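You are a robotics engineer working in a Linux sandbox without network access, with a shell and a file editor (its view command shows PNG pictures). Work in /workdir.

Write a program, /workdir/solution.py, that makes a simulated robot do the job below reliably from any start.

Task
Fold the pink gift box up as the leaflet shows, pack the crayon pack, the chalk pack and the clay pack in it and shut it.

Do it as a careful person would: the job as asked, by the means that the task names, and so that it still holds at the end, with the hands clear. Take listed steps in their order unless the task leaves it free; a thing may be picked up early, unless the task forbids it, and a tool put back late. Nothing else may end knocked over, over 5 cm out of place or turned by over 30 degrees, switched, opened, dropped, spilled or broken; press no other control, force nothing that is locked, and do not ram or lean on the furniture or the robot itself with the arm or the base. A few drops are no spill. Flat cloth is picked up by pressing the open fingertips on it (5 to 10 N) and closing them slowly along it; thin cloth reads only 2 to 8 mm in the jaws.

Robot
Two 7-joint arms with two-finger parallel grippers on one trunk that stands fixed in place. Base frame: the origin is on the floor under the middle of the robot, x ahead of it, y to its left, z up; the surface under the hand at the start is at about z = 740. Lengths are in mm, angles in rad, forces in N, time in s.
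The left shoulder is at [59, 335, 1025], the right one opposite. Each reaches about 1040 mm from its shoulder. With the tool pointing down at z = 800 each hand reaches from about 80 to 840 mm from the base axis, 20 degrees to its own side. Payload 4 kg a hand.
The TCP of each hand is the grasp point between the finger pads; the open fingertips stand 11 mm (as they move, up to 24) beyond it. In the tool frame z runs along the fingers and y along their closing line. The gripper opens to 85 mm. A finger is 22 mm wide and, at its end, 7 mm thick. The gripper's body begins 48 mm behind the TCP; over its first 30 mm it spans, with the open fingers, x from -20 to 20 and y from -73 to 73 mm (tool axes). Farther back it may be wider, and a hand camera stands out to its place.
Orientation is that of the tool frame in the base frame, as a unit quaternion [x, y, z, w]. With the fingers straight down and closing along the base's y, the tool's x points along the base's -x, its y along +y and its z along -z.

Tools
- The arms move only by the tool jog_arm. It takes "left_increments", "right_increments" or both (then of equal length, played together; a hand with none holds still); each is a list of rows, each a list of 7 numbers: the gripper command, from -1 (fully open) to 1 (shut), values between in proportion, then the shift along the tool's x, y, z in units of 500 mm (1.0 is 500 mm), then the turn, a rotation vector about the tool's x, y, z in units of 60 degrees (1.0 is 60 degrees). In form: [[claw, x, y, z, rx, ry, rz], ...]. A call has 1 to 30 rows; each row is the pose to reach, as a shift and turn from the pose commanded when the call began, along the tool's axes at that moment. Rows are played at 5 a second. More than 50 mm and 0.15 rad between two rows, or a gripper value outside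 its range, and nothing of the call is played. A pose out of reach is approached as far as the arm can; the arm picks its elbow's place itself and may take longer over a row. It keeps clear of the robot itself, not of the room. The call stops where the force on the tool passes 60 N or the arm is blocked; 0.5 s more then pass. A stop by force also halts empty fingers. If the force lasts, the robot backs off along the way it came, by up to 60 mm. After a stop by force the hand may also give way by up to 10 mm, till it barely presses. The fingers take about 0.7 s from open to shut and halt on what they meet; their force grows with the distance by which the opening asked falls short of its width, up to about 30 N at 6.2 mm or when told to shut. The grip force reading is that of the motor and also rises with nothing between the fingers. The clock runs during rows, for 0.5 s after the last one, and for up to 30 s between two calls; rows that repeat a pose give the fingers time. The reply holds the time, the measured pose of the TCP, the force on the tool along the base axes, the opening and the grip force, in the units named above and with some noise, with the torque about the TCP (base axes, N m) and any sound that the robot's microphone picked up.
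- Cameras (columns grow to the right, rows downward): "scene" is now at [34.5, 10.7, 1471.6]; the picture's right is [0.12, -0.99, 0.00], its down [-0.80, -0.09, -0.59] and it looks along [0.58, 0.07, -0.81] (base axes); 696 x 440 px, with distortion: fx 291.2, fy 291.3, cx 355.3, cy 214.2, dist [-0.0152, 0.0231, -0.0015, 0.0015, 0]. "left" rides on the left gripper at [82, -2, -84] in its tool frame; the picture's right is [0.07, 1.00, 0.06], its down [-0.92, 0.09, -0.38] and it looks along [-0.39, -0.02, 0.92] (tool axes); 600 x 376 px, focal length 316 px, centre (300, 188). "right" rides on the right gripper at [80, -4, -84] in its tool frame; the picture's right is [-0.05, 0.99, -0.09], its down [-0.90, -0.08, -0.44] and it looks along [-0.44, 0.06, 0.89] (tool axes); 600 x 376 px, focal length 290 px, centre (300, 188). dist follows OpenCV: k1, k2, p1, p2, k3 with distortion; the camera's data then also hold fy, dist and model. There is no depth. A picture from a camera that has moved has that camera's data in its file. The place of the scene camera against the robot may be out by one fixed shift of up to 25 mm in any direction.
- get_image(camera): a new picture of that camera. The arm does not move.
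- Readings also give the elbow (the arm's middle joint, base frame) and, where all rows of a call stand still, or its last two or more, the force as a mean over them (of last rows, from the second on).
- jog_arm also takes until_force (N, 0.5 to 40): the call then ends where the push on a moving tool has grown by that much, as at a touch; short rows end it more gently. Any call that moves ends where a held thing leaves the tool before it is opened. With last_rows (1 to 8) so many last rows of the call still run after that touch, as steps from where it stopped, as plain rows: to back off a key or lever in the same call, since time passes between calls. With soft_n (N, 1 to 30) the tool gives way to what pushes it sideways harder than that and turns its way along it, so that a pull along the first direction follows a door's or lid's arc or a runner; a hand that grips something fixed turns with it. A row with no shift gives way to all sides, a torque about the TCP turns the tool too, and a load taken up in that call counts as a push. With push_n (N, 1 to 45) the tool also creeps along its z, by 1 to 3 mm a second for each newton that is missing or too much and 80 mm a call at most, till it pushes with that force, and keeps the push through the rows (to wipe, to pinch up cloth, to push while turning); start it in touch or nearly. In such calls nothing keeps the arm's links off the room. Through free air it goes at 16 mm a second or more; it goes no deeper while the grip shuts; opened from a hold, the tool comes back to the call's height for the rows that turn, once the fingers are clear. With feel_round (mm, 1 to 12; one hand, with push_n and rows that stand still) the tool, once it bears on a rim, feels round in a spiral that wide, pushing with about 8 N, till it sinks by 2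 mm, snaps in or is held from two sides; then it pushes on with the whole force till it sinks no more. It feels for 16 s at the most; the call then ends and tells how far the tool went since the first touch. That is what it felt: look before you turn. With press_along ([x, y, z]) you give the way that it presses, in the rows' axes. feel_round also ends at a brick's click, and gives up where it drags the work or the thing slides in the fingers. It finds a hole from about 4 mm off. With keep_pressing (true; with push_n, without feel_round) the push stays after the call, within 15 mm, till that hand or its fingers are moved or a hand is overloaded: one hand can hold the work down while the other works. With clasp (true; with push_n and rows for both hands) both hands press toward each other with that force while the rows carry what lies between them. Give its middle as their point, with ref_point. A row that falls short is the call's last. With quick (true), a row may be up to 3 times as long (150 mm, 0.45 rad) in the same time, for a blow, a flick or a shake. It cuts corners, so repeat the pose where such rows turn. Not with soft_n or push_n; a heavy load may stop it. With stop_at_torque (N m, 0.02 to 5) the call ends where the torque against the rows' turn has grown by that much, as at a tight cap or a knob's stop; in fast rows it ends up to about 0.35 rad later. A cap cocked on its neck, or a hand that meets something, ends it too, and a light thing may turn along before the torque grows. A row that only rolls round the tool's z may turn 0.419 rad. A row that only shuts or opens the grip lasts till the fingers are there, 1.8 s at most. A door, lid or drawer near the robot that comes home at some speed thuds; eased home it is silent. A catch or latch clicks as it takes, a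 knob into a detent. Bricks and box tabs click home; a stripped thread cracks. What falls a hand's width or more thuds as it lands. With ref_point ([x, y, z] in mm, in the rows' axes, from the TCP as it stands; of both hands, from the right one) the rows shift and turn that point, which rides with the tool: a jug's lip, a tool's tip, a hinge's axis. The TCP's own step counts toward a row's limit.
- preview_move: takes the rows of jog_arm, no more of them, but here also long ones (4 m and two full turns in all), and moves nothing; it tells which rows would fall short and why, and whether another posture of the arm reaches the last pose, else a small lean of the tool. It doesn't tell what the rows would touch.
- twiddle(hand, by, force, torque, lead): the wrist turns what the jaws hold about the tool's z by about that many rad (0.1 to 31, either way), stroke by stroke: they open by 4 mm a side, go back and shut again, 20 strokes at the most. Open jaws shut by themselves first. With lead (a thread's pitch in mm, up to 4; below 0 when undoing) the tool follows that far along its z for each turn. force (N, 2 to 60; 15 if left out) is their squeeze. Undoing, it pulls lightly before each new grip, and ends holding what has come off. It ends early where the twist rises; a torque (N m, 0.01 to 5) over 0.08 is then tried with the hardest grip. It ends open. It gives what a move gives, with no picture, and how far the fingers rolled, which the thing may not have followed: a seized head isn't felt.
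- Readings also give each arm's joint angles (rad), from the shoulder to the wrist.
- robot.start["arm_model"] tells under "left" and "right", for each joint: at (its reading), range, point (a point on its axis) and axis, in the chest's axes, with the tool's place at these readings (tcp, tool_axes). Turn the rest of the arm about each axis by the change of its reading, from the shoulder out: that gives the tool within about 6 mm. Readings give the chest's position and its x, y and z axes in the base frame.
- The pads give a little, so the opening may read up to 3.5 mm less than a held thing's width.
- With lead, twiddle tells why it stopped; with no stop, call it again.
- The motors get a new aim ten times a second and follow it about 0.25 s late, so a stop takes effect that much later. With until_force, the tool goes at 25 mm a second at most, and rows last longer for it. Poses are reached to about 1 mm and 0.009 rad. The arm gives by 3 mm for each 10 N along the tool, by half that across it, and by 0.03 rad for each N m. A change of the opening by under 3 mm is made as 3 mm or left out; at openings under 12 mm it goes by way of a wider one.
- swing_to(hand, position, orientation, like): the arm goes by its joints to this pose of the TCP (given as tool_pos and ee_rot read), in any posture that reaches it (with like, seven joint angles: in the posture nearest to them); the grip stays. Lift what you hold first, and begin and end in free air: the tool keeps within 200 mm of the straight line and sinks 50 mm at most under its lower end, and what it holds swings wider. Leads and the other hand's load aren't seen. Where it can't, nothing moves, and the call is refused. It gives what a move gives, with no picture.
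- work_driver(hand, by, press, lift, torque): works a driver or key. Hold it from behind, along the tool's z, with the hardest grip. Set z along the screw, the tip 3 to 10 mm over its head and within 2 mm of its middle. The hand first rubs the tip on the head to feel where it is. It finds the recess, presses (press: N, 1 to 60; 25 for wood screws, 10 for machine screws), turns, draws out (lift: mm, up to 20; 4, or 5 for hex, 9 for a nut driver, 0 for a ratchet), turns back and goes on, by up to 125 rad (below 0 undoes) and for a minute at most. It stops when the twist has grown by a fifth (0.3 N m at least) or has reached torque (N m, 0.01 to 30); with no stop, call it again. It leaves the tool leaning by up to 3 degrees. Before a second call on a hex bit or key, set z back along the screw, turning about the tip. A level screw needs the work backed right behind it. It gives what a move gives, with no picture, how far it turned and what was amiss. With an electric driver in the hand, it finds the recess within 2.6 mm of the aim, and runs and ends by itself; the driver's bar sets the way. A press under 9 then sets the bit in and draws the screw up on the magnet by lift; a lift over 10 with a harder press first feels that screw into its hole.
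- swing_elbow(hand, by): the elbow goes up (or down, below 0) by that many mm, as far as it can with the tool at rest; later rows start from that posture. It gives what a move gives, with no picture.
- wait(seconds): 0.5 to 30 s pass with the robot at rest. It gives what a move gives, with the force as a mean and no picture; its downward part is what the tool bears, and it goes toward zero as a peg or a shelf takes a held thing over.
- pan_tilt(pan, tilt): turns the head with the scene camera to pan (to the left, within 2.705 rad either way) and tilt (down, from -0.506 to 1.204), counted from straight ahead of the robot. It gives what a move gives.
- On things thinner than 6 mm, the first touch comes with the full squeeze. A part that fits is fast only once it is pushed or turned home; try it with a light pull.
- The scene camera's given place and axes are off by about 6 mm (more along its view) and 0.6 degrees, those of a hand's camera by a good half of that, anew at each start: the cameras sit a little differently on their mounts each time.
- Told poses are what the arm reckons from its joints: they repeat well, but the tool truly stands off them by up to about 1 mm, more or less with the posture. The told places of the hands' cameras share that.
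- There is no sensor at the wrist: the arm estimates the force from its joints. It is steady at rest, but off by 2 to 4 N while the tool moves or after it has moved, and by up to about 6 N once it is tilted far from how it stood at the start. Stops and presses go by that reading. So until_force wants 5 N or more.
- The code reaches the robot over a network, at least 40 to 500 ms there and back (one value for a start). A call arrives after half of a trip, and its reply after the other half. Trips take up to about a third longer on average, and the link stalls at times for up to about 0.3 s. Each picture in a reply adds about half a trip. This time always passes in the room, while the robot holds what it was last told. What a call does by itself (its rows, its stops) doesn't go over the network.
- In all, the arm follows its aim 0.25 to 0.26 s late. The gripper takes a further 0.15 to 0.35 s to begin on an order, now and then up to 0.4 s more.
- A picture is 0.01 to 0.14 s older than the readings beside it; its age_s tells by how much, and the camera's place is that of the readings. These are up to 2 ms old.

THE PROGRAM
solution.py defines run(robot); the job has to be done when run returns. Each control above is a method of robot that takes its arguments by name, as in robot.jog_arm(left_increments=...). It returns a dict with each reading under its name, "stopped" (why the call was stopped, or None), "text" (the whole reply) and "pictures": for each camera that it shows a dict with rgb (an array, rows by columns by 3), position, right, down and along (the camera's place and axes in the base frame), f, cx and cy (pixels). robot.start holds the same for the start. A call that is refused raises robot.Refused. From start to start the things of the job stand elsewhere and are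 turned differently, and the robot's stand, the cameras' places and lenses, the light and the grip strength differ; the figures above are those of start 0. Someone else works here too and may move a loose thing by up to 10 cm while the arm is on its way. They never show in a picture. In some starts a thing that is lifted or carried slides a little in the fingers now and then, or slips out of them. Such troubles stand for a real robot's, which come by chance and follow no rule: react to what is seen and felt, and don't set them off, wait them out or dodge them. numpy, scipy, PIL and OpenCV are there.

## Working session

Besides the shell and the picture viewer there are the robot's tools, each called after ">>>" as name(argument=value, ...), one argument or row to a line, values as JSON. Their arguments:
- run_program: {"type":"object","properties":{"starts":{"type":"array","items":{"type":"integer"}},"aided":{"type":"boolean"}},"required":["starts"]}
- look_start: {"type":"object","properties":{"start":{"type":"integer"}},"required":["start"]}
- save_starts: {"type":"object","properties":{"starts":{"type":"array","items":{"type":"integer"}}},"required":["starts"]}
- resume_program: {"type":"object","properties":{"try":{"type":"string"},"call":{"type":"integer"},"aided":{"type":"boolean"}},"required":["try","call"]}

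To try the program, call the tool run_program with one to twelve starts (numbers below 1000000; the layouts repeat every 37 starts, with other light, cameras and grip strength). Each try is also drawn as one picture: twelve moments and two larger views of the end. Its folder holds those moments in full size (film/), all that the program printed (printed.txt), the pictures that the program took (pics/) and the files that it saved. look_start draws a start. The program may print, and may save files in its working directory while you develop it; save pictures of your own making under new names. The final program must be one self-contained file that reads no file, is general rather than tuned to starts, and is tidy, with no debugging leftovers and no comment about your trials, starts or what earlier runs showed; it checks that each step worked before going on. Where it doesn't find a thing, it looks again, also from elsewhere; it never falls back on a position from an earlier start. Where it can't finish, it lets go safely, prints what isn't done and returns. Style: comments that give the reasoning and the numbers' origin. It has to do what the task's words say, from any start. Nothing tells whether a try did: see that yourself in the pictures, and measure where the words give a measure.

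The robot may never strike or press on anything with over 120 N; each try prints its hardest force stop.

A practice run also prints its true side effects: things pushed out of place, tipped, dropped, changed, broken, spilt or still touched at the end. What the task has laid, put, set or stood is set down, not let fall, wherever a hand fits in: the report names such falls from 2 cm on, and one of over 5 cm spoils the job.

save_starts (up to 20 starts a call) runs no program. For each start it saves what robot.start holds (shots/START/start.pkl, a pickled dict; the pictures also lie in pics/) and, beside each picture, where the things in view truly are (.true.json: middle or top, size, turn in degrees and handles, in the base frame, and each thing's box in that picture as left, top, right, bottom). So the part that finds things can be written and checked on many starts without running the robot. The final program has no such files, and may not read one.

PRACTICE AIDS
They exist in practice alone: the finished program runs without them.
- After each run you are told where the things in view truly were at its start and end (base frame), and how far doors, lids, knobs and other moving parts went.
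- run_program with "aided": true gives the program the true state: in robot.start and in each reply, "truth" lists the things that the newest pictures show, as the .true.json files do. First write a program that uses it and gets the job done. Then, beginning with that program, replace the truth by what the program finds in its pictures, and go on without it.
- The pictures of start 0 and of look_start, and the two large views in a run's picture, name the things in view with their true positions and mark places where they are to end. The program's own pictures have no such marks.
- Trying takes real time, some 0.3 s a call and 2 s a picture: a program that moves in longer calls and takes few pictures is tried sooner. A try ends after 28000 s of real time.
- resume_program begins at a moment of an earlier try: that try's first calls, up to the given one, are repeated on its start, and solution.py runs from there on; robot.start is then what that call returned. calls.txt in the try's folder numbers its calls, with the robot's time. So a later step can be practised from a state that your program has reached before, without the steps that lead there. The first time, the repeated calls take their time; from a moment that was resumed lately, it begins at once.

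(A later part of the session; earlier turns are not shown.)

```bash
cd /workdir && cat src/d_paths.py && sed -n 1,430p src/e_job.py
```

```text
# ---------------------------------------------------------------- poses, mostly in the box frame

def aside(side):
    """In the base frame: out of the head camera's sight, and over the tallest things."""
    return hand_at((500, side * 330, 1040), 0, side * 10, 90)


def home(side, spin=180, opening=0):
    """Beside and above the box: clear of it at every stage, and with all of it in view."""
    return hand_at((25, side * 190, 200), 12, side * 20, spin, opening)


def over_box(v):
    """The right hand in front of the open lid, its camera looking down into the box."""
    return hand_at((0, v, 110), -10, opening=85)


def on_wall(end, angle, radius, v, off=0):
    """A point of the front or back wall folded by angle, off mm outside its middle."""
    return np.array([end * (FLOOR_U + radius * cos(angle) + off * sin(angle)), v,
                     MID + radius * sin(angle) - off * cos(angle)])


def on_raised_blank(angle, radius, v):
    """A point of the floor and front wall, raised as one about the back crease."""
    return np.array([FLOOR_U - radius * cos(angle), v, MID + radius * sin(angle)])


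def on_flap(side, angle, radius):
    return np.array([0, side * (FLOOR_V + radius * cos(angle)), 1 + radius * sin(angle)])


def behind_back_wall(side, angle, radius, v, back=0):
    """The shut fingertips' front corner on the outside of the back wall or the lid."""
    return hand_at(on_wall(BACK, angle, radius, side * v, MID), back, side * 42, spot=(-FINGER, side * TIP, 0))


def ear_push(side, end, crease_v, height, first, last):
    """Two paths: the shut fingers push an ear or a wing round its upright crease from the
    first angle to the last, and they come back. They push 38 mm from the crease, and low
    down, so that the wall is not bent. The hand leans outward, and away from the lid."""
    corners = np.array([(x, k * y, z) for x in (-FINGER, FINGER) for k in (-1, 1)
                        for y, z in ((TIP, 0), (BACKING, -6))])

    def pusher(angle, gap=0, up=0, radius=38):
        back, out = (-22, 42) if end == BACK else (8, 30)
        pose = hand_at((end * FLOOR_U, side * crease_v, height + up), back * np.clip(angle / 90, 0, 1), side * out)
        along = np.array([-end * sin(angle), side * cos(angle), 0])
        ahead = np.array([-end * cos(angle), -side * sin(angle), 0])
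        return shifted(pose, radius * along - (MID + gap + (corners @ pose.axes.T @ ahead).max()) * ahead)

    return ([pusher(0, 25, 70, 85), pusher(first, 25, 0, 70), pusher(first, 25), *map(pusher, sweep(first, last, 7))],
            [*map(pusher, sweep(last, 80, 12)), pusher(80, 15, 70)])


def on_tuck(side, angle=0, opening=0):
    """Jaws round the tuck flap. As it is bent forward the lid leans back a little, which
    bends the crease further without bringing the wrist down on the table."""
    lid = 0.15 * angle
    point = (57.5 + LID * sin(lid) - 20 * sin(angle), side * 30, MID + WALL + LID * cos(lid) + 20 * cos(angle))
    return hand_at(point, -angle, side * 35, 90, opening)


def lid_contacts(lid, tuck, behind):
    """Points on the outside of lid and tuck flap, behind mm and 28 mm from their crease."""
    def way(angle):
        return np.array([-sin(angle), 0, cos(angle)])

    crease = (57.5, -14, MID + WALL) + LID * way(lid)
    return (crease - behind * way(lid) + MID * way(lid - 90),
            crease + 28 * way(lid + tuck) + MID * way(lid + tuck - 90))


def on_lid(lid, behind, opening, back=0):
    """The right hand's rear fingertip on the lid; the other finger stands before the tuck."""
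    return hand_at(lid_contacts(lid, 0, behind)[0], back, -25, 90, opening, (opening / 2, -FINGER, 0))


def astride_lid(lid, tuck):
    """One fingertip on the lid and one on the tuck flap: the opening sets their angle."""
    span = np.subtract(*lid_contacts(lid, tuck, 34))
    return on_lid(lid, 34, np.linalg.norm(span), np.degrees(np.arctan2(-span[2], span[0])))


# ---------------------------------------------------------------- the job

class Job:
    def __init__(self, robot):
        self.robot = robot
        self.hands = Hands(robot)
        self.box = self.map = None
        self.holds = {}                 # how each hand holds the box, if it does
        self.packs = {}                 # where each loose pack was last seen
        self.packed = {}                # the packs in the box, by side
        self.tallest = 0                # of the packs in the box
        self.mounts = {side: np.zeros(6) for side in SIDES}
        self.grey = None                # the table's colour in the right hand's camera
        self.scene_shift = np.zeros(3)
        self.table = 740.0              # as the task tells it, until it is touched

    # -------- moving, in the box frame

    def aim(self, side):
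        return self.box.pose_from_base(self.hands.aim[side])

    def tip(self, side):
        pose = self.box.pose_from_base(self.hands.pose(side))
        return drawn_back(pose, -tip_length(pose.opening)).tcp

    def drive(self, side, path, step=40):
        self.hands.move({side: [self.box.pose_to_base(pose) for pose in path]}, step)

    def press(self, side, pose, force):
        if not self.hands.press({side: self.box.pose_to_base(pose)}, force):
            raise Trouble("there is nothing to press on")

    def swing(self, side, *poses, **care):
        """Go to whichever of these poses in the base frame the arm reaches best."""
        ways = [way for pose in poses for way in either_way_round(self.hands.aim[side], pose)]
        self.hands.move({side: ways[self.hands.easiest(side, ways, **care)]})

    def step_aside(self, side):
        try:
            self.hands.unwind(side, aside(side))
        except self.robot.Refused:
            self.swing(side, aside(side))

    def approach(self, side, path):
        """Go to the start of a path by way of home, where the hand has room to spin."""
        a, b = (home(side, 180 + twist_between(home(side), pose), pose.opening) for pose in (self.aim(side), path[0]))
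        ways = [[a, *way] for way in either_way_round(a, b)]
        choice = self.hands.easiest(side, [[self.box.pose_to_base(pose) for pose in way + path] for way in ways])
        self.drive(side, ways[choice] + path[:1])
        self.hands.take_up_slack(side)

    # -------- holding the box

    def hold(self, side, how):
        """Take hold of the box with this hand, and only then let go with the other one."""
        loose, believed = not self.holds, self.box
        if self.holds.get(side) != how:
            self.let_go(side)
            how(side)
            self.holds[side] = how
        self.let_go(-side)
        if loose:
            self.look(-side, anew=True)
            if np.linalg.norm(self.box.place - believed.place) > 6:
                raise Trouble("the box was moved before it was held")

    def let_go(self, side):
        if self.holds.pop(side, None):
            self.hands.let_go(side)

    def grip(self, side, pose, layers, down, what):
        """Shut the jaws on card that should lie between them, and bear down on it a little."""
        self.drive(side, [pose, *jaws(pose, 0), shifted(pose, -down * UP)._replace(opening=0)])
        if abs(self.hands.opening(side) - layers * CARD) > 2:
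            raise Trouble(f"the {what} is not between the jaws")

    def by_back_wall(self, side):
        pose = hand_at((95, 0, CARD), 17, side * 25, 90, spot=(TIP, side * FINGER, 0))
        self.approach(side, [shifted(pose, 60 * UP)])
        self.press(side, pose, 28)

    def by_side_flap(self, side):
        """Under two spread fingertips the box can neither slide nor turn."""
        pose = hand_at((0, side * 170, CARD), 0, side * 25, 90, 80, (0, side * FINGER, 0))
        self.approach(side, [shifted(pose, 90 * UP)])
        self.press(side, pose, 40)

    def by_front_wall(self, side):
        """Held at 87 degrees: a side wall only rolls over the ears of walls at 82..91."""
        pose = hand_at((-57.8, side * 40, 25), -3, side * 35, 90, 30)
        self.approach(side, [drawn_back(pose, 110), pose])
        self.grip(side, pose, 1, 5, "front wall")

    def by_side_wall(self, side):
        pose = hand_at((-10, side * 90, 35), -6, opening=26)
        self.approach(side, [shifted(pose, 40 * UP)])
        self.grip(side, pose, 3, 3, "rolled side wall")

    def by_rim(self, side):
        """Pressed down by the outer edge of a side wall, clear of the lid."""
        pose = hand_at((-22, side * 95, RIM + 1), 0, side * 25, 90, 36, (0, -3 * side, 0))
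        self.approach(side, [shifted(pose, (0, side * 20, 30))])
        self.press(side, pose, 20)

    def by_tuck(self, side):
        pose = on_tuck(side, opening=60)
        self.approach(side, [drawn_back(pose, 70), pose])
        self.drive(side, [pose])
        self.grip(side, on_tuck(side, opening=30), 1, 3, "tuck flap")

    # -------- looking

    def picture(self, camera):
        return self.robot.get_image(camera=camera)["pictures"][camera]

    def hand_view(self, side):
        return View(self.picture(NAME[side]), self.mounts[side])

    def scene_view(self, pan):
        self.robot.pan_tilt(pan=pan, tilt=1.0)
        self.hands.wait(0.5)
        view = View(self.picture("scene"))
        view.place += self.scene_shift
        return view

    def look(self, side, anew=False):
        """Measure the box's place by the panels whose folds are certain. A box that has
        been loose must be found anew, by the other hand if need be."""
        for side in (side, -side):
            if side in self.holds:
                continue
            self.approach(side, [home(side)])
            view, folds = self.hand_view(side), self.box.folds
            firm = [*product(("outer", "top"), SIDES), ("inner", side)]
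            if ("inner", LEFT) in folds:
                firm += ["front", "back", *(name for name in family("lid") if abs(folds.get(name, 0)) < 5)]
            box = locate(view, self.box, firm) or anew and locate(view, search(view, self.box), firm)
            if box or not anew:
                self.box = box or self.box
                return view
        raise Trouble("the box does not look as it should")

    def check(self, side, wanted, given=()):
        """Look whether creases stand within {name: (least, most)}, parents first. given
        holds the folds that are hidden if all is well."""
        self.box = self.box.folded({name: np.mean(limits) for name, limits in wanted.items()
                                    if not limits[0] <= self.box.folds.get(name, 0) <= limits[1]})
        view = self.look(side)
        for name in wanted:
            self.box = self.box.folded({name: fold_angle(view, self.box.folded(dict(given)), name)})
        for name, (least, most) in wanted.items():
            if not least <= self.box.folds[name] <= most:
                raise Trouble(f"a crease stands at {self.box.folds[name]} degrees instead of {least}..{most}")

    # -------- the flat blank

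    def find_blank_by_head(self):
        for pan in (0.1, 0.7, -0.5):
            view = self.scene_view(pan)
            blank = find_blank(view, (500, 100, self.table), 500)
            if blank:
                return view, blank
        raise Trouble("the flat box is nowhere to be seen")

    def find_blank_by_hand(self):
        """From where the left hand is, else from over the place where the head sees it."""
        blank = find_blank(self.hand_view(LEFT), self.box.place, 200)
        if not blank:
            self.box = Box(self.find_blank_by_head()[1].place, 0)
            self.approach(LEFT, [home(LEFT, 90)])
            blank = find_blank(self.hand_view(LEFT), self.box.place, 200)
        if not blank:
            raise Trouble("the hand camera does not see the flat box")
        return blank

    def drag(self, blank, goal):
        """Slide the blank under two fingertips, whose pads grip it better than the table does."""
        turned = wrap(goal.yaw - blank.yaw)
        start, end = Box(blank.to_base((20, 0, 0)), -turned / 2), Box(goal.to_base((20, 0, 0)), turned / 2)
        self.box, touch = start, {}
        for side in SIDES:
            # Near its shoulder a hand leans away, so that the elbow need not fold up fully.
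            point = (0, side * 105, CARD)
            distance = np.linalg.norm((start.to_base(point) - self.hands.model[side].points[1])[:2])
            back = np.interp(distance, (270, 400, 600, 750), (28, 0, 0, -15))
            spot = (np.sign(back) * TIP, side * FINGER, 0)
            touch[side] = start.pose_to_base(hand_at(point, back, side * 25, 90, spot=spot))
        self.hands.move({s: [shifted(touch[s], up * UP) for up in (150, 20)] for s in SIDES})
        if not self.hands.press(touch, 12):
            raise Trouble("the fingers do not meet the table")
        self.table += np.mean([self.hands.pose(s).tcp[2] - touch[s].tcp[2] for s in SIDES]) + 0.8     # the pads give
        pressed = {s: self.aim(s) for s in SIDES}
        shift = (end.place - start.place)[:2]
        self.hands.move({s: [start.moved(*t * shift, t * turned).pose_to_base(pressed[s]) for t in sweep(0, 1, 0.1)]
                         for s in SIDES}, step=8)
        self.box = Box((*goal.place[:2], self.table), 0)
        self.hands.move({s: [shifted(self.hands.aim[s], 40 * UP), self.box.pose_to_base(home(s, 90))] for s in SIDES})

    def lay_out(self):
        """Bring the blank to where both arms reach all of it, and measure it there."""
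        for side in sorted(SIDES, key=lambda s: -s * self.hands.aim[s].tcp[1]):     # the outer hand first
            self.step_aside(side)
        view, seen = self.find_blank_by_head()
        self.box = seen
        blank = self.find_blank_by_hand()
        if np.linalg.norm(blank.place - seen.place) < 45:       # more is no camera error
            self.scene_shift = blank.place - seen.place
            view.place += self.scene_shift
        self.note_packs(view, PACKS)
        self.map = TableMap(view, Box(seen.place + self.scene_shift, seen.yaw), self.packs.values())
        goal = self.map.work_place()
        for patience in range(10):
            move = np.r_[(goal.place - blank.place)[:2], wrap(goal.yaw - blank.yaw)]
            if patience and np.linalg.norm(move[:2]) < 6 + 2 * patience and abs(move[2]) < 3 + patience / 2:
                self.measure(blank)
                return self.hold(LEFT, self.by_back_wall)
            # The card lags behind the fingers, which give way and creep on it. Over 50
            # degrees at a time would bring one hand in front of the other.
            move = self.map.first_leg(blank, move) * (1.1, 1.1, 1.3)
            move[:2] *= 1 + 6 / (np.linalg.norm(move[:2]) + 2)
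            self.drag(blank, blank.moved(*move * min(1, 50 / (abs(move[2]) + 1))))
            blank = self.find_blank_by_hand()
        raise Trouble("the flat box does not come to its work place")

    def measure(self, blank):
        pictures = []
        for spin in (0, 90, 180):
            self.hands.move({s: [blank.pose_to_base(home(s, spin))] for s in SIDES})
            pictures += [(s, self.picture(NAME[s])) for s in SIDES]
        result = calibrate(blank, pictures)
        if not result:
            raise Trouble("the pictures of the flat box do not agree")
        self.box, self.mounts = result
        self.grey = grey_of(View(pictures[-1][1]))

    # -------- front and back wall

    def raise_blank(self):
        """With the back wall held down, stand floor and front wall up and grip the wall.

        Flat card cannot be pinched, so the pad of one open finger is pushed 9 mm into its
        front edge (8 N) and lifts it by friction. The crease then keeps it some 25 mm off
        the table, and the finger goes in again, well under the edge, to raise it fully.
        """
        edge, v = 2 * FLOOR_U + 57.6, -25       # v is beside the thumb notch

        def pad(point, back, left=0, under=0, opening=60):
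            return hand_at(point, back, left, 90, opening, (-opening / 2, 0, under))

        def lifting(angle, radius=edge - 9):
            return pad(on_raised_blank(angle, radius, v) - np.interp(angle, (0, 8), (4, 0.5)) * UP, -8)

        def raising(angle, opening=60):
            return pad(on_raised_blank(angle, edge - 9, v), np.interp(angle, (50, 82), (-15, -8)),
                       np.interp(angle, (20, 75), (0, -45)), 20, opening)

        path = [pad((-125, v, 120), -8), pad((-122, v, 10), -8)]
        self.approach(RIGHT, path)
        self.drive(RIGHT, path)
        self.drive(RIGHT, [pad((-122, v, -2.5), -8), lifting(0)], step=4)
        self.drive(RIGHT, [lifting(angle) for angle in sweep(0, 40, 2.5)])
        self.drive(RIGHT, [lifting(32, edge - 7), lifting(24, edge - 5), lifting(18, edge - 3), lifting(16, edge + 12),
                           pad((-125, v, 30), -15), pad((-125, v, 4), -15), pad((-99, v, 4), -15)], step=9)
        self.drive(RIGHT, [raising(angle) for angle in sweep(8, 82, 3)])
        hold = on_raised_blank(82, 2 * FLOOR_U + 30, v)
        self.drive(RIGHT, [pad(hold, -8, -45, 0, opening) for opening in (60, 52, 44, 36, 28, 18, 10, 0, 0, 0, 0)])
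        if abs(self.hands.opening(RIGHT) - CARD) > 2:
            raise Trouble("the front wall did not come up")
        self.holds[RIGHT] = self.raise_blank

    def fold_front_wall(self):
        def holding(floor, wall, down):
            """The floor raised about the back crease; wall is the grip's angle to the table."""
            point = on_raised_blank(floor, 2 * FLOOR_U, -25) + (-30 * cos(wall), 0, 30 * sin(wall) - down)
            return hand_at(point, wall - 90, -45, 90)

        self.hold(LEFT, self.by_back_wall)
        self.raise_blank()
        del self.holds[LEFT]        # it has to leave sideways, from behind the raised floor
        self.drive(LEFT, [shifted(self.aim(LEFT), (5, 0, 30)), hand_at((95, 185, 132), 5, 0, 90), home(LEFT, 90)])
        # Laying the floor down again under an upright grip folds the front wall, and
        # leaves the back wall and the lid half raised.
        self.drive(RIGHT, [holding(floor, 84, 6) for floor in sweep(82, 103)])
        self.hands.wait(SETTLE / 2)
        self.drive(RIGHT, [holding(floor, 84, min(3, floor / 25)) for floor in sweep(103, 0)])
        # At 139 degrees the wall's ears lie on the side flaps.
        self.drive(RIGHT, [holding(0, wall, 6) for wall in sweep(84, 139)])
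        self.hands.wait(SETTLE)
        self.drive(RIGHT, [holding(0, wall, 4) for wall in sweep(139, 84)])
        if abs(self.hands.opening(RIGHT) - CARD) > 2:
            raise Trouble("the front wall slipped out of the jaws")
        self.box = self.box.folded({"front": 80, "back": 42})

    def fold_back_wall(self):
        """Reach under the lid's wing, then slide down to the wall and push it far over.

        From 139 degrees on its ears bend on the side flaps. They spring back from a push
        of 22 N, which gives the 145 degrees that the wall needs, but not from much more.
        """
        def pushing(angle, down=0):
            pose = behind_back_wall(RIGHT, angle, np.interp(angle, (85, 105), (120, 48)),
                                    np.interp(angle, (80, 98), (105, 77)), np.interp(angle, (50, 90, 105), (0, 12, 0)))
            return shifted(pose, -down * UP)

        path = [shifted(pushing(22), (0, -75, 10)), shifted(pushing(22), (6, 0, -10)),
                *map(pushing, [*sweep(22, 80), *sweep(80, 105, 2.5), *sweep(105, 145)]), pushing(152, 4), pushing(155, 9)]
        self.hold(LEFT, self.by_side_flap)
        self.check(RIGHT, {"back": (26, 96), "front": (65, 100)})
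        self.approach(RIGHT, path)
        self.drive(RIGHT, path, step=20)
        self.hands.wait(SETTLE)
        self.drive(RIGHT, [*(behind_back_wall(RIGHT, angle, 48, 77) for angle in sweep(152, 90, 8)),
                           *(shifted(behind_back_wall(RIGHT, 90, 48, v), (25, 0, 10)) for v in (77, 190))])
        self.check(RIGHT, {"back": (80, 96)})

    # -------- ears and side walls

    def push_round(self, side, *where):
        there, back = ear_push(side, *where)
        self.approach(side, there)
        self.drive(side, there)
        self.hands.wait(SETTLE)
        self.drive(side, back)

    def fold_ear(self, side, wall):
        self.hold(-side, self.by_side_flap if side == RIGHT else self.by_front_wall)
        if wall == "front":
            self.push_round(side, FRONT, EAR_V, 15, 0, 163)
        else:
            self.push_round(side, BACK, EAR_V, 15, -25, 164)        # these ears start bent back
        self.check(side, {wall: (65, 100), (wall + " ear", side): (80, 115)})

    def right_back_wall(self):
        """The pushes on its ears have drawn the wall outward, and it stays where it is put."""
        path = [behind_back_wall(LEFT, angle, 120, v)
                for angle, v in ((70, 155), (70, 105), (96, 105), (75, 105), (75, 155))]
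        self.hold(RIGHT, self.by_front_wall)
        self.approach(LEFT, path)
        self.drive(LEFT, path, step=12)
        self.check(LEFT, {"back": (82, 94)})

    def roll_side(self, side):
        """The other hand tips the box so that the fingers get under the side flap. They stand
        it up, roll it over the ears from inside open jaws and pinch it flat."""
        def under(point, out, opening=0, depth=18):
            """The back of the inner finger at a point, depth mm from its tip."""
            return hand_at(point, -6, side * out, 180, opening, (0, -side * (opening / 2 + BACKING), depth))

        def pad(v, w, out=0, opening=42, which=1):
            """The tip of the outer (1) or inner (-1) pad, or the middle (0), at a point."""
            return hand_at((0, side * v, w), -6, side * out, 180, opening, (0, which * side * opening / 2, 0))

        def tipped(angle):
            roll, pivot = turn((1, 0, 0), side * angle), np.array([0, -side * (120 if side == LEFT else 105), MID])
            return Pose(pivot + roll @ (holder.tcp - pivot), roll @ holder.axes, 0)

        self.hold(-side, self.by_front_wall if side == LEFT else self.by_side_wall)
        holder, below = self.aim(-side), under(on_flap(side, 20, FLAP), 40)
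        path = [shifted(below, (0, side * 32, up)) for up in (40, 0)]
        self.approach(side, path + [pad(95, 7)])
        self.drive(side, path)
        self.drive(-side, [tipped(angle) for angle in sweep(0, 13, 2)])
        self.drive(side, [below], step=10)
        self.drive(-side, [tipped(angle) for angle in sweep(13, 0, 2)])
        self.drive(side, [*(under(on_flap(side, angle, FLAP), 40) for angle in sweep(20, 50)),
                          *(under(on_flap(side, angle, 107), np.interp(angle, (50, 90), (40, 25)), depth=6)
                            for angle in sweep(50, 90))])
        self.drive(side, [under((0, side * 94, 107 - opening / 6), 25, opening, 6) for opening in (8, 16, 24, 32, 42, 42)])
        self.drive(side, [pad(v, w, 25, which=-1) for v, w in ((90, 96), (80, 91), (70, 85), (60, 75), (58, 61))], step=7)
        self.drive(side, [pad(96, 36, 18), pad(96, 30, 10), pad(96, 26), pad(95.5, 7)], step=5)
        self.hands.wait(6)
        # Pinched low down, the tabs slide over the floor to their slots; higher up they jam.
        self.drive(side, [pad(95.5, 7, 0, opening) for opening in np.repeat((36, 30, 24, 18, 12.2), (2, 2, 3, 3, 3))])
        self.drive(side, jaws(pad(90, 7, 0, 0, 0), 0))
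        layers = self.hands.opening(side) / CARD
        self.drive(side, [*(pad(95.5, 7, 0, opening) for opening in np.repeat((12.2, 16), 3)), *jaws(pad(90, 7, 0, 24, 0), 24, 3)])
        self.drive(side, [pad(90, 75, 0, 24, 0), *jaws(pad(90, 75, 0, 0, 0), 0)])
        if abs(layers - 3.1) > 0.6:
            raise Trouble("the side flap did not roll over the ears")
        self.press(side, pad(90, RIM + 1, 0, 0, 0), 28)
        if self.tip(side)[2] > RIM + 2.5:
            raise Trouble("the tabs do not go into their slots")
        self.drive(side, [pad(90, 75, 0, 0, 0)])
        self.box = self.box.folded({"front": 89, "back": 89, **{
            (name, side): 90 for name in ("outer", "top", "inner", "front ear", "back ear")}})
        self.look(side)

    # -------- the packs

    def note_packs(self, view, names):
        for name in names:
            pack = find_pack(view, name, (550, -50, self.table + BOARD + 10), 550, 0.8, grey_of(view))
            if pack:
                self.packs[name] = pack

    def obstacles(self):
        """Points on the box's edges and in the tall things that stand round it."""
        edges = [self.box.on_face(name, along_outline(PANELS[name].outline, 8)[0], UP) for name in PANELS]
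        tall = self.map.grid.points[::2, ::2][self.map.tall[::2, ::2]]
        return np.vstack([self.box.to_base(np.vstack(edges)), tall + 70 * UP, tall + 130 * UP])

    def near_box(self, point):
        u, v, _ = self.box.from_base(point)
        return abs(u) < FLOOR_U and v > -200

    def leave_box(self):
        """Raise the right hand and, if it is near the box, take it out to the side."""
        _, v, w = self.tip(RIGHT)
        raised = shifted(self.aim(RIGHT), max(0, 110 - w) * UP)
        self.drive(RIGHT, [raised, shifted(raised, (0, (-230 - v) * self.near_box(self.hands.aim[RIGHT].tcp), 0))])

    def look_for_pack(self, name):
        """With the hand where it was last seen; if it is gone, ask the head camera."""
        for pan in (0, -0.6, 0.5, None):
            if name in self.packs:
                centre = self.packs[name].centre
                if self.near_box(centre):
                    self.swing(RIGHT, self.box.pose_to_base(over_box(-230)), obstacles=self.obstacles())
                    self.drive(RIGHT, [over_box(min(self.box.from_base(centre)[1], 0))])
                else:
                    self.swing(RIGHT, *(hand_at(centre + 150 * UP, back, 0, 120, 85) for back in (0, -20, -35)),
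                               obstacles=self.obstacles())
                pack = find_pack(self.hand_view(RIGHT), name, centre, 200, 0.5, self.grey)
                if pack:
                    return pack
            if pan is None:
                raise Trouble(f"the {name} pack is nowhere to be seen")
            self.leave_box()
```

```bash
cd /workdir && for d in runs/059_start* runs/057_start*; do echo "## $d"; awk '/^== 7/,/^== 10/' $d/log.txt | grep -E 'right_back_3|roll_side3(7[0-9]|8)|press|LOOK' | sed -e 's/roll_side/rs/; s/box[-0-9,]* y-\?[0-9]* //' | cut -c5-110 | grep -E 'B=|LT=|LI=|press|F=' | cut -d' ' -f2- | tr '\n' ';' | sed -e 's/  */ /g' | cut -c1-1000; echo; done
```

```text
## runs/059_start2
right_back_341 B=88 |l 100,150,121 w0.0 ;rs370 t0 LI=4 LT=5 LO=86 |l 2,122,79 w42.4 ;rs371 t0 LT=81 LI=11 LO=91 |l 0,77,52 F-4,0,4 w42.8 ;rs372 t0 LI=47 LT=98 lfe=92 lbe=92 |l 0,74,7 w42.8 ;rs375 t2 LI=106 lfe=90 LT=70 lbe=90 F=89 |l -1,88,6 w13.7 ;rs376 t3 LI=111 |l -1,90,7 w9.2 ;rs378 t2 LI=98 LT=74 B=86 |l 0,89,6 w24.4 ;rs379 t0 LI=60 F=87 LT=55 lbe=87 LO=51 |l 0,90,74 w0.0 ;press t0 |l 0,90,74 w0.0 ;press LI=64 lbe=90 |l 0,88,62 F-8,1,28 w0.0 ;rs385 t0 LI=61 lbe=88 |l -1,90,74 w0.0 ;

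## runs/059_start3
right_back_341 B=88 |l 100,151,121 w0.0 ;rs370 t0 LI=4 LT=5 LO=85 |l 2,122,80 w41.9 ;rs371 t0 LT=80 LI=11 LO=90 |l 1,78,53 w41.9 ;rs372 t0 LI=48 lfe=93 LT=98 |l -1,75,7 w42.2 ;rs375 t3 LI=106 LT=70 F=90 |l 0,90,7 F-2,-4,-1 w13.2 ;rs376 t3 LI=109 |l 0,91,7 w9.2 ;rs378 t0 LI=100 LT=79 F=87 B=86 |l 0,91,7 w24.4 ;press |l 0,91,74 w0.0 ;press LT=89 LI=92 |l 0,90,62 F-4,0,24 w0.0 heard: click, click;press LT=92 LI=89 |l 0,90,61 F-5,0,27 w0.0 ;press |r -1,-90,75 w0.0 ;press t0 RT=86 RI=93 |r -1,-88,62 F-2,-1,18 w0.0 heard: click, click;press RT=92 RI=88 |r -1,-88,61 F-3,-3,23 w0.0 ;press RT=94 RI=86 |r -1,-88,61 F-4,-4,27 w0.0 ;

## runs/059_start4
right_back_341 B=88 |l 101,150,122 w0.0 ;rs370 LT=5 LO=84 |l 2,123,81 w42.4 ;rs371 LT=79 LI=11 LO=90 |l 2,77,53 w42.4 ;rs372 t0 LI=49 LT=98 lfe=92 |l 1,75,7 w42.8 ;rs375 t3 LI=108 LT=70 F=90 |l 1,89,7 w12.4 |r -60,-39,23 w3.2 stopped in row 12 (left hand): the held;rs376 t4 LI=111 |l 0,89,7 F0,-4,3 w9.2 ;rs378 t0 LI=102 LT=77 F=86 B=86 |l 0,89,8 w24.4 ;press |l 0,90,74 w0.0 ;press LT=85 LI=96 |l 0,89,62 F-4,-3,25 w0.0 heard: click, click;press |r 0,-90,73 w0.0 ;press t0 RT=85 RI=94 |r 0,-89,61 F-2,-3,15 w0.0 ;press RT=91 RI=88 rbe=91 |l -9,90,33 w9.6 |r 0,-88,61 F-3,-6,22 w0.0 ;press RT=93 RI=86 |r 0,-88,61 F-4,-6,25 w0.0 ;press |r 0,-88,60 F-4,-6,27 w0.0 ;

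## runs/059_start5
right_back_341 B=88 |l 101,150,122 w0.0 ;rs370 LI=5 LT=5 LO=85 |l 1,123,81 w41.9 ;rs371 LT=78 LI=12 LO=90 |l 1,78,54 w42.4 ;rs372 t0 LI=49 LT=98 lfe=93 lbe=93 |l 0,75,8 w42.4 ;rs375 t0 LI=99 LT=73 lfe=89 lbe=89 |l 0,88,9 F0,-4,0 w16.8 |r -58,-39,24 F0,3,7 w2.9 ;rs376 t0 LI=109 LT=71 |l 0,91,9 w9.6 ;rs378 LI=100 LT=79 |l 0,90,8 w23.7 ;press |l 0,91,74 w0.0 ;press LT=88 LI=92 |l 0,90,62 F-5,1,20 w0.0 heard: click, click;press LT=92 LI=88 |l 0,90,61 F-6,0,25 w0.0 ;press |r 0,-90,74 w0.0 ;press RT=86 RI=93 |r 0,-89,62 F-2,-3,15 w0.0 heard: click, click;press RT=93 RI=87 |r 0,-89,61 F-3,-5,22 w0.0 ;press |r 0,-89,61 F-4,-6,26 w0.0 ;

## runs/059_start86
right_back_341 B=88 |l 102,150,121 w0.0 ;rs370 t0 LI=4 LT=5 |l 3,123,80 w42.2 ;rs371 LT=80 LI=11 LO=91 |l 3,76,53 F1,-2,4 w42.5 ;rs372 LI=47 LT=98 lfe=90 lbe=91 |l 2,75,8 F-2,1,4 w42.8 ;rs375 t0 LI=108 LT=70 |l 2,89,7 w11.6 ;rs378 t0 LI=101 LT=78 |l 2,90,6 w24.5 ;press |l 1,89,73 w0.0 ;press LT=89 LI=90 |l 2,89,62 F-6,-2,25 w0.0 heard: click, click;press LT=92 LI=88 |l 2,89,61 F-7,-3,31 w0.0 |r -58,-41,22 F3,4,6 w2.7 ;press |r 0,-90,74 w0.0 ;press RT=83 RI=96 |r 0,-89,62 F-3,-3,17 w0.0 heard: click, click;press RT=89 RI=91 |r 0,-88,61 F-4,-4,23 w0.0 ;press RT=92 RI=89 |r 0,-88,61 F-5,-6,26 w0.0 ;press |r 0,-88,61 F-5,-6,28 w0.0 ;

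## runs/059_start89
right_back_341 B=88 |l 100,150,122 w0.0 ;rs370 LI=4 LT=5 LO=86 |l 2,121,81 w41.7 ;rs371 LT=80 LI=11 LO=91 |l 2,76,53 w42.1 ;rs372 t0 LI=47 LT=98 lfe=90 lbe=90 |l 0,74,8 w42.5 ;rs375 LI=99 LT=80 B=86 |l 1,89,7 w12.5 |r -58,-41,24 w3.1 heard: click, click stopped in row 13 (left;rs375 t0 B=88 |l 0,89,7 w12.5 |r -57,-41,24 F-1,1,10 w2.7 ;press |l 0,90,74 w0.0 ;press t0 LT=88 LI=91 |l 0,89,62 F-4,-1,19 w0.0 ;press LT=92 LI=88 |l 0,89,61 F-5,-1,22 w0.0 ;press LT=94 LI=86 |l 0,89,61 F-6,-1,26 w0.0 ;press |r 0,-90,74 w0.0 ;press RT=85 RI=95 |l -9,90,34 w9.8 |r 0,-88,62 F-3,-4,14 w0.0 heard: click, click;press RT=92 RI=89 |r 0,-88,61 F-5,-5,21 w0.0 ;press RT=94 RI=86 |r 0,-88,61 F-6,-6,24 w0.0 ;press |r 0,-88,61 F-6,-6,26 w0.0 ;

## runs/059_start93
right_back_341 B=87 |l 101,151,122 w0.0 ;rs370 t0 LI=4 LT=5 LO=85 |l 2,123,80 w41.7 ;rs371 LT=81 LI=10 LO=91 lbe=94 |l 2,78,53 F0,2,6 w42.1 ;rs372 LI=49 lfe=92 LT=98 lbe=92 |l 0,75,7 w42.1 ;rs375 LI=99 LT=80 lfe=90 |l 0,91,7 w12.9 |r -58,-38,23 w2.7 heard: click, click stopped in row 13 (le;press |l -1,90,74 w0.0 ;press t0 LT=89 LI=90 |l 1,90,62 F-2,2,29 w0.0 ;press |r 0,-91,75 w0.0 ;press RT=83 RI=96 |r 0,-89,63 F-2,-1,16 w0.0 heard: click, click;press RT=87 RI=92 |r 0,-89,62 F-4,-3,21 w0.0 ;press RT=91 RI=90 |r 0,-89,62 F-5,-4,25 w0.0 ;press |l -10,90,33 w9.8 |r 0,-89,62 F-5,-5,27 w0.0 ;

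## runs/059_start97
right_back_341 B=88 |l 101,151,121 w0.0 ;rs370 t0 LT=5 LO=85 |l 2,123,81 w42.0 ;rs371 t0 LT=82 LI=11 LO=91 lbe=97 |l 1,77,53 w42.0 ;rs372 t0 LI=48 LT=98 lbe=92 lfe=92 |l 0,75,7 w42.0 |r -61,-39,25 F2,-2,9 w3.2 ;rs375 t1 LI=99 lbe=90 LT=80 lfe=90 |l 1,90,7 w10.4 |r -61,-39,25 w2.7 heard: click, click stopped in ;press |l 0,90,73 w0.0 ;press t0 LT=89 LI=90 |l 2,89,63 F-4,-2,23 w0.0 ;press LT=91 LI=88 |l 2,89,62 F-5,-2,27 w0.0 ;press |r 0,-90,74 w0.0 ;press RT=89 RI=90 |r 0,-88,62 F-3,-5,19 w0.0 ;press RT=94 RI=86 |r 0,-88,62 F-4,-7,23 w0.0 ;press |r 0,-88,62 F-4,-7,26 w0.0 ;

## runs/057_start37
right_back_328 B=88 |l 100,150,122 w0.0 ;press t0 |l 0,89,74 w0.0 ;press LT=88 LI=92 |l 0,88,61 F-4,1,21 w0.0 heard: click, click;press LT=92 LI=88 |l 0,88,60 F-6,1,27 w0.0 ;press LI=86 |l 0,88,60 F-6,1,29 w0.0 ;press |r 0,-91,74 w0.0 ;press RT=84 RI=95 |r 0,-90,61 F-2,-3,16 w0.0 heard: click, click;press RT=90 RI=90 |r 0,-90,61 F-4,-5,22 w0.0 ;press RT=93 RI=88 |r 0,-90,61 F-4,-6,26 w0.0 ;

## runs/057_start49
right_back_328 B=88 |l 100,150,121 w0.0 ;press |l 0,89,74 w0.0 ;press LT=87 LI=92 |l 1,88,62 F-4,-2,22 w0.0 heard: click, click;press LT=91 LI=89 |l 1,88,61 F-5,-1,27 w0.0 ;press |r -1,-92,73 w0.0 ;press t0 RT=84 RI=95 |r -1,-90,62 F-3,-4,17 w0.0 heard: click, click;press RT=89 RI=91 |l -9,89,34 w9.7 |r -1,-89,61 F-5,-5,22 w0.0 ;press RT=92 RI=88 |l -9,89,34 F1,1,8 w9.7 |r -1,-89,61 F-5,-6,25 w0.0 ;press RT=94 RI=86 |r -1,-89,61 F-6,-7,28 w0.0 ;

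## runs/057_start52

## runs/057_start53
right_back_328 B=88 |l 100,151,121 w0.0 ;press |l 0,90,74 w0.0 ;press LT=86 LI=94 |l 0,89,62 F-5,1,24 w0.0 heard: click, click;press LT=89 LI=92 |l 0,89,61 F-5,2,26 w0.0 ;press |r 0,-90,74 w0.0 ;press |r 0,-89,62 F-3,-3,14 w0.0 ;press RT=88 RI=92 RO=90 |r 0,-89,61 F-5,-5,23 w0.0 ;press RT=89 RI=90 |r 0,-89,61 F-6,-6,25 w0.0 ;

## runs/057_start56

## runs/057_start57
right_back_328 B=88 |l 101,151,122 w0.0 ;press |l 0,90,74 w0.0 ;press LT=88 LI=92 |l 1,89,61 F-4,-2,24 w0.0 heard: click, click;press LT=91 LI=89 |l 1,88,61 F-5,-2,27 w0.0 ;press |r 0,-90,74 w0.0 ;press RT=81 RI=98 |l -10,90,33 F1,-3,3 w9.6 |r 0,-89,62 F-5,-4,16 w0.0 heard: click, click;press RT=94 RI=87 |r 0,-88,61 F-5,-4,23 w0.0 ;press |r 0,-88,61 F-6,-6,28 w0.0 ;

## runs/057_start60

## runs/057_start62
right_back_328 B=88 |l 101,150,121 F-4,1,-1 w0.0 ;press |l -1,89,73 w0.0 ;press LT=82 LI=98 |l 0,89,62 F-6,0,19 w0.0 heard: click, click;press LT=87 LI=93 |l 0,89,61 F-7,-1,24 w0.0 ;press LT=95 LI=86 |l 0,89,61 F-8,-1,27 w0.0 ;press |r 0,-91,74 w0.0 ;press RT=82 RI=98 |l -10,89,33 w9.6 |r 0,-89,61 F-4,-4,12 w0.0 heard: click, click;press RT=87 RI=92 |r 0,-89,61 F-6,-6,18 w0.0 ;press RT=91 RI=89 |r 0,-89,61 F-7,-7,22 w0.0 ;press RT=93 RI=87 |r 0,-89,61 F-8,-8,25 w0.0 ;
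```

```bash
cd /workdir && sed -n 430,660p src/e_job.py; for d in runs/059_start* runs/057_start{37,49,53,57,62}; do echo "$d $(awk '/^==/{s=$2} /heard/{printf "%s:%s ", s, $3}' $d/log.txt)"; done
```

```text
            self.leave_box()
            self.step_aside(RIGHT)
            self.note_packs(self.scene_view(pan), [name])

    def plan_pick(self, pack, slot):
        """Choose the end of the pack that faces the lid, the hand's lean and the way over.

        Over the box the hand has to lean 6 degrees away from the lid, and more where the arm
        is at full stretch. A sideways lean gives a poorer grip, so it is the last resort.
        """
        way = [(4, -215, 52), (4, -160, 85), (4, slot, 85)]
        if self.near_box(pack.centre):
            way = way[-1:]
        elif self.box.from_base(pack.centre)[0] > FLOOR_U:
            way.insert(0, (FLOOR_U, -250, 52))      # round the open lid
        plans, handicaps = [], []
        for left, back, yaw in product((0, -10, 10, 20), (-6, -16, -25), wrap(pack.yaw + 30, 180) + np.array([-30, 150])):
            above, pick, lifted = (Box(pack.centre, yaw).pose_to_base(hand_at(up * UP, back, left, opening=opening))
                                   for up, opening in ((100, 80), (0, pack.width + 12), (way[0][2] - 10, pack.width)))
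            over = [self.box.pose_to_base(hand_at(point, back, opening=pack.width)) for point in way]
            for there, carry in product(either_way_round(self.hands.aim[RIGHT], above), either_way_round(lifted, over[0])):
                plans.append((yaw, back, left, there, pick, [lifted, *carry, *over[1:]]))
                handicaps.append(abs(left) / 5 - back / 100)
        paths = [[*there, pick, *carry] for *_, there, pick, carry in plans]
        return plans[self.hands.easiest(RIGHT, paths, handicaps, self.obstacles())]

    def bring_pack(self, name, slot):
        """Pick a pack up and hold it over its slot. Gives its height and the hand's lean,
        or None if it was moved in the meantime or has slipped out."""
        self.packs[name] = self.look_for_pack(name)
        yaw, back, left, there, _, carry = self.plan_pick(self.packs[name], slot)

        def still_there(w, most):
            """Look from above, for a pack whose middle is w over the table."""
            before = self.packs[name]
            now = find_pack(self.hand_view(RIGHT), name, (*before.centre[:2], self.table + w), 120, 0.5, self.grey)
            self.packs[name] = now or before
            return now and np.linalg.norm((now.centre - before.centre)[:2]) < most and abs(wrap(now.yaw - yaw, 180)) < 15

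        def at(w, opening, spot=(0, 0, 0)):
            frame = Box((*self.packs[name].centre[:2], self.table), yaw + wrap(self.packs[name].yaw - yaw, 180))
            return frame.pose_to_base(hand_at(w * UP, back, left, 180, opening, spot))

        self.hands.move({RIGHT: there})
        self.hands.take_up_slack(RIGHT)
        usual = PACKS[name][0][2]
        if not still_there(BOARD + usual / 2, 25):
            return None
        # A touch gives the pack's top, and with that its place free of parallax.
        touch = at(BOARD + usual + 2, 0, (-FINGER, np.sign(left) * TIP, 0))
        touched = self.hands.press({RIGHT: touch}, 9)
        top = BOARD + usual + 2 + self.hands.pose(RIGHT).tcp[2] - touch.tcp[2]
        height = top - BOARD * (top > usual + BOARD / 2)
        touched = touched and height > usual - 6
        if touched and self.near_box(touch.tcp) and touches(at(top - GRIP_DEPTH, 56), self.obstacles()):
            # It has fallen too near a side wall for the open jaws, so draw it off the wall.
            v = self.tip(RIGHT)[1]
            self.drive(RIGHT, [shifted(self.aim(RIGHT), (0, -40 * np.sign(v if abs(v) < EAR_V else 1), 0))], step=5)
        self.hands.move({RIGHT: [shifted(self.hands.aim[RIGHT], 45 * UP), *[there[-1]] * 3]})
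        if not touched or not still_there(top - height / 2, 8):
            return None
        pack = self.packs[name]
        self.hands.move({RIGHT: [at(top + 15, pack.width + 12)]})
        self.hands.move({RIGHT: [at(top - GRIP_DEPTH, pack.width + 12)]}, step=8)
        # The cartons are light, so the jaws are only asked a few mm under their width.
        for asked in pack.width - np.array([3, 7, 11]):
            self.hands.move({RIGHT: jaws(at(top - GRIP_DEPTH, pack.width), asked)})
            width = self.hands.opening(RIGHT)
            if width > asked + 1.5:
                break
        self.hands.move({RIGHT: [pose._replace(opening=asked) for pose in carry]}, carrying=True)
        self.packs[name] = pack._replace(centre=np.r_[self.hands.pose(RIGHT).tcp[:2], pack.centre[2]], width=width)
        return (height, back) if self.hands.carries(RIGHT) else None

    def push_pack_aside(self, side, slot, width, back):
        """The open jaws are too wide to go near a side wall, so shut fingers push the pack
        there. It stops 5 mm short of where the lid's wing comes down. Gives its new v."""
        start = slot - side * (width / 2 + BACKING + 3)
        end = side * (LID_V - MID - 5 - width - BACKING)
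        self.drive(RIGHT, jaws(hand_at((4, start, 45), back), 0, 5))
        self.drive(RIGHT, [hand_at((-6, v, w), back, spot=(-FINGER, 0, 0))
                           for v, w in ((start, 6), (end, 6), (end - side * 4, 6), (end - side * 4, 40))], step=7)
        return end + side * (BACKING + width / 2)

    def room_round(self, name, others):
        """How far the other packs are from where the fingers take this one."""
        if name not in self.packs:
            return 0
        pack, room = self.packs[name], 25
        fingers = Box(pack.centre, pack.yaw).to_base([(u, s * pack.width / 2, 0) for u in (-FINGER, FINGER) for s in SIDES])
        for other in (self.packs[n] for n in others if n != name and n in self.packs):
            beyond = abs(Box(other.centre, other.yaw).from_base(fingers)[:, :2]) - (other.length / 2, other.width / 2)
            room = min(room, np.linalg.norm(beyond.clip(0), axis=1).min())
        return room

    def put_pack_in(self, side):
        """The packs lie side by side, lengthwise to the lid: left, right, then the middle (0)."""
        self.hold(LEFT, self.by_rim)
        waiting = [name for name in PACKS if name not in (pack.name for pack in self.packed.values())]
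        name = max(waiting, key=lambda n: self.room_round(n, waiting))
        slot = 27 * side or (self.packed[RIGHT].width - self.packed[LEFT].width) / 2
        for _ in range(5):
            self.leave_box()
            held = self.bring_pack(name, slot)
            if held:
                break
        else:
            raise Trouble(f"the {name} pack cannot be picked up")
        (height, back), pack = held, self.packs[name]
        # An inward lean keeps the gripper off the side wall. In the middle the fingers
        # have to stay above the other two packs, some 12 mm short of the floor.
        w = CARD + (height - GRIP_DEPTH + pack.width / 2 * sin(8) if side else self.tallest - FINGER * sin(back)) + 0.5
        down = hand_at((4, slot, w), back, -8 * side, 180, pack.width)._replace(opening=self.hands.aim[RIGHT].opening)
        self.drive(RIGHT, [shifted(down, 50 * UP), down], step=10)
        self.drive(RIGHT, [*jaws(down, pack.width + 6), shifted(down, 35 * UP)._replace(opening=pack.width + 6)])
        if side:
            slot = self.push_pack_aside(side, slot, pack.width, back)
        self.packs[name] = pack._replace(centre=self.box.to_base((4, slot, CARD + height / 2)))
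        self.drive(RIGHT, [over_box(-10)] * 4)
        top = self.box.to_base(Grid((4, slot, CARD + height), 16, 1).points)
        if covered(self.hand_view(RIGHT), top, self.grey) < 0.7:
            raise Trouble(f"the {name} pack does not lie in its place")
        self.packed[side] = self.packs.pop(name)
        self.tallest = max(self.tallest, height)
        self.leave_box()

    # -------- the lid

    def fold_wing(self, side):
        self.hold(-side, self.by_tuck)
        self.push_round(side, BACK, LID_V, 125, 0, 160)
        self.check(side, {("wing", side): (85, 115)})

    def fold_tuck(self):
        """Bent only so far, the tuck springs against the front wall and keeps the lid shut."""
        self.hold(RIGHT, self.by_tuck)
        self.by_rim(LEFT)
        self.holds[LEFT] = self.by_rim
        self.drive(RIGHT, [on_tuck(RIGHT, angle) for angle in sweep(0, 82)])
        self.hands.wait(SETTLE / 2)
        self.drive(RIGHT, [on_tuck(RIGHT, angle) for angle in sweep(82, 46)])
        self.let_go(RIGHT)
        self.check(RIGHT, {"lid": (-15, 15), "tuck": (30, 75)})

    def shut_lid(self):
        """The rear finger brings the lid down while the front one tucks the flap in, past
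        the front wall's top, which it meets at a lid angle of 65 degrees."""
        def lowering(lid):
            return on_lid(lid, 22 + lid / 4.5, 85, 0.45 * max(0, lid - 26))

        self.hold(LEFT, self.by_rim)
        self.check(RIGHT, {"lid": (-15, 96)}, given={"tuck": 90} if self.box.folds["lid"] > 15 else {})
        if self.box.folds["lid"] > 85:
            return
        first = np.clip(self.box.folds["lid"] - 5, 0, 50)
        path = [shifted(lowering(first), (14, -30, 75)), shifted(lowering(first), (14, 0, 0)),
                *map(lowering, sweep(first, 54))]
        self.approach(RIGHT, path)
        free = self.hands.lift_force(RIGHT)
        self.box = self.box.folded({"lid": 54})
        self.drive(RIGHT, path)
        self.drive(RIGHT, [astride_lid(54, tuck) for tuck in (35, 35, 35, *sweep(35, 100))])
        for tuck in (111, 120, 129):
            self.drive(RIGHT, [astride_lid(lid, tuck) for lid in (52, 52, 52, 52, *sweep(52, 71, 2))])
            if self.hands.lift_force(RIGHT) - free < 10:        # a flap that lands on the wall gives 18 N
                break
        else:
            raise Trouble("the tuck flap does not go in behind the front wall")
        self.drive(RIGHT, [on_lid(71, 34, 75)])
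        self.drive(RIGHT, [on_lid(lid, 25, 75) for lid in sweep(71, 95, 3)])
        self.hands.wait(SETTLE)
        self.drive(RIGHT, [shifted(self.aim(RIGHT), 60 * UP)], step=20)
        self.check(RIGHT, {"lid": (86, 96)}, given={"tuck": 90})

    # -------- when a step fails, and at the end

    def clear_hands(self):
        """Set down what is carried, let go of the box and raise both hands."""
        if self.hands.carries(RIGHT):
            self.hands.lower(RIGHT, self.hands.pose(RIGHT).tcp[2] - self.table)
        for side in sorted(SIDES, key=self.holds.__contains__):
            self.hands.let_go(side)
            pose = self.hands.aim[side]
            self.hands.move({side: [shifted(pose, max(0, self.table + 200 - pose.tcp[2]) * UP)]})
        self.holds.clear()

    def attempt(self, step, *arguments):
        """Do a step. If it fails, clear the hands, look at the box and try it again."""
        for tries in range(TRIES):
            try:
                if tries and step != self.lay_out:
                    self.approach(LEFT, [home(LEFT)])
                    self.look(RIGHT, anew=True)
                return step(*arguments)
            except Trouble as trouble:
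                if tries == TRIES - 1:
                    raise
                print(f"Trying again: {trouble}.")
                self.clear_hands()


def run(robot):
    job = Job(robot)
    steps = [("lay the flat box out", job.lay_out),
             ("fold the front wall", job.fold_front_wall),
             ("fold the back wall", job.fold_back_wall),
             *((f"fold the {NAME[side]} {wall} ear", job.fold_ear, side, wall)
               for side in (RIGHT, LEFT) for wall in ("front", "back")),
             ("set the back wall upright", job.right_back_wall),
             *((f"roll the {NAME[side]} wall", job.roll_side, side) for side in SIDES),
             *((f"put the {count} pack in", job.put_pack_in, side)
               for count, side in (("first", LEFT), ("second", RIGHT), ("third", 0))),
             *((f"fold the {NAME[side]} wing", job.fold_wing, side) for side in SIDES),
             ("fold the tuck flap", job.fold_tuck),
             ("shut the lid", job.shut_lid)]
    try:
        while steps:
            job.attempt(*steps[0][1:])
            steps.pop(0)
        print("The box is folded, packed and shut.")
    except (Trouble, robot.Refused) as trouble:
        print(f"Stopped: {trouble}. Not done: {', '.join(step[0] for step in steps)}.")
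    try:
        job.clear_hands()
    except (Trouble, robot.Refused) as trouble:
        print(f"The hands are not clear: {trouble}.")
runs/059_start2 
runs/059_start3 8:press 9:press 
runs/059_start4 8:press 9:roll_side375 
runs/059_start5 8:press 9:press 
runs/059_start86 8:press 9:press 
runs/059_start89 8:roll_side375 9:press 
runs/059_start93 8:roll_side375 9:press 
runs/059_start97 8:roll_side375 9:roll_side375 
runs/057_start37 8:press 9:press 
runs/057_start49 8:press 9:press 
runs/057_start53 8:press 9:roll_side365 
runs/057_start57 8:press 9:press 
runs/057_start62 8:press 9:press 
```

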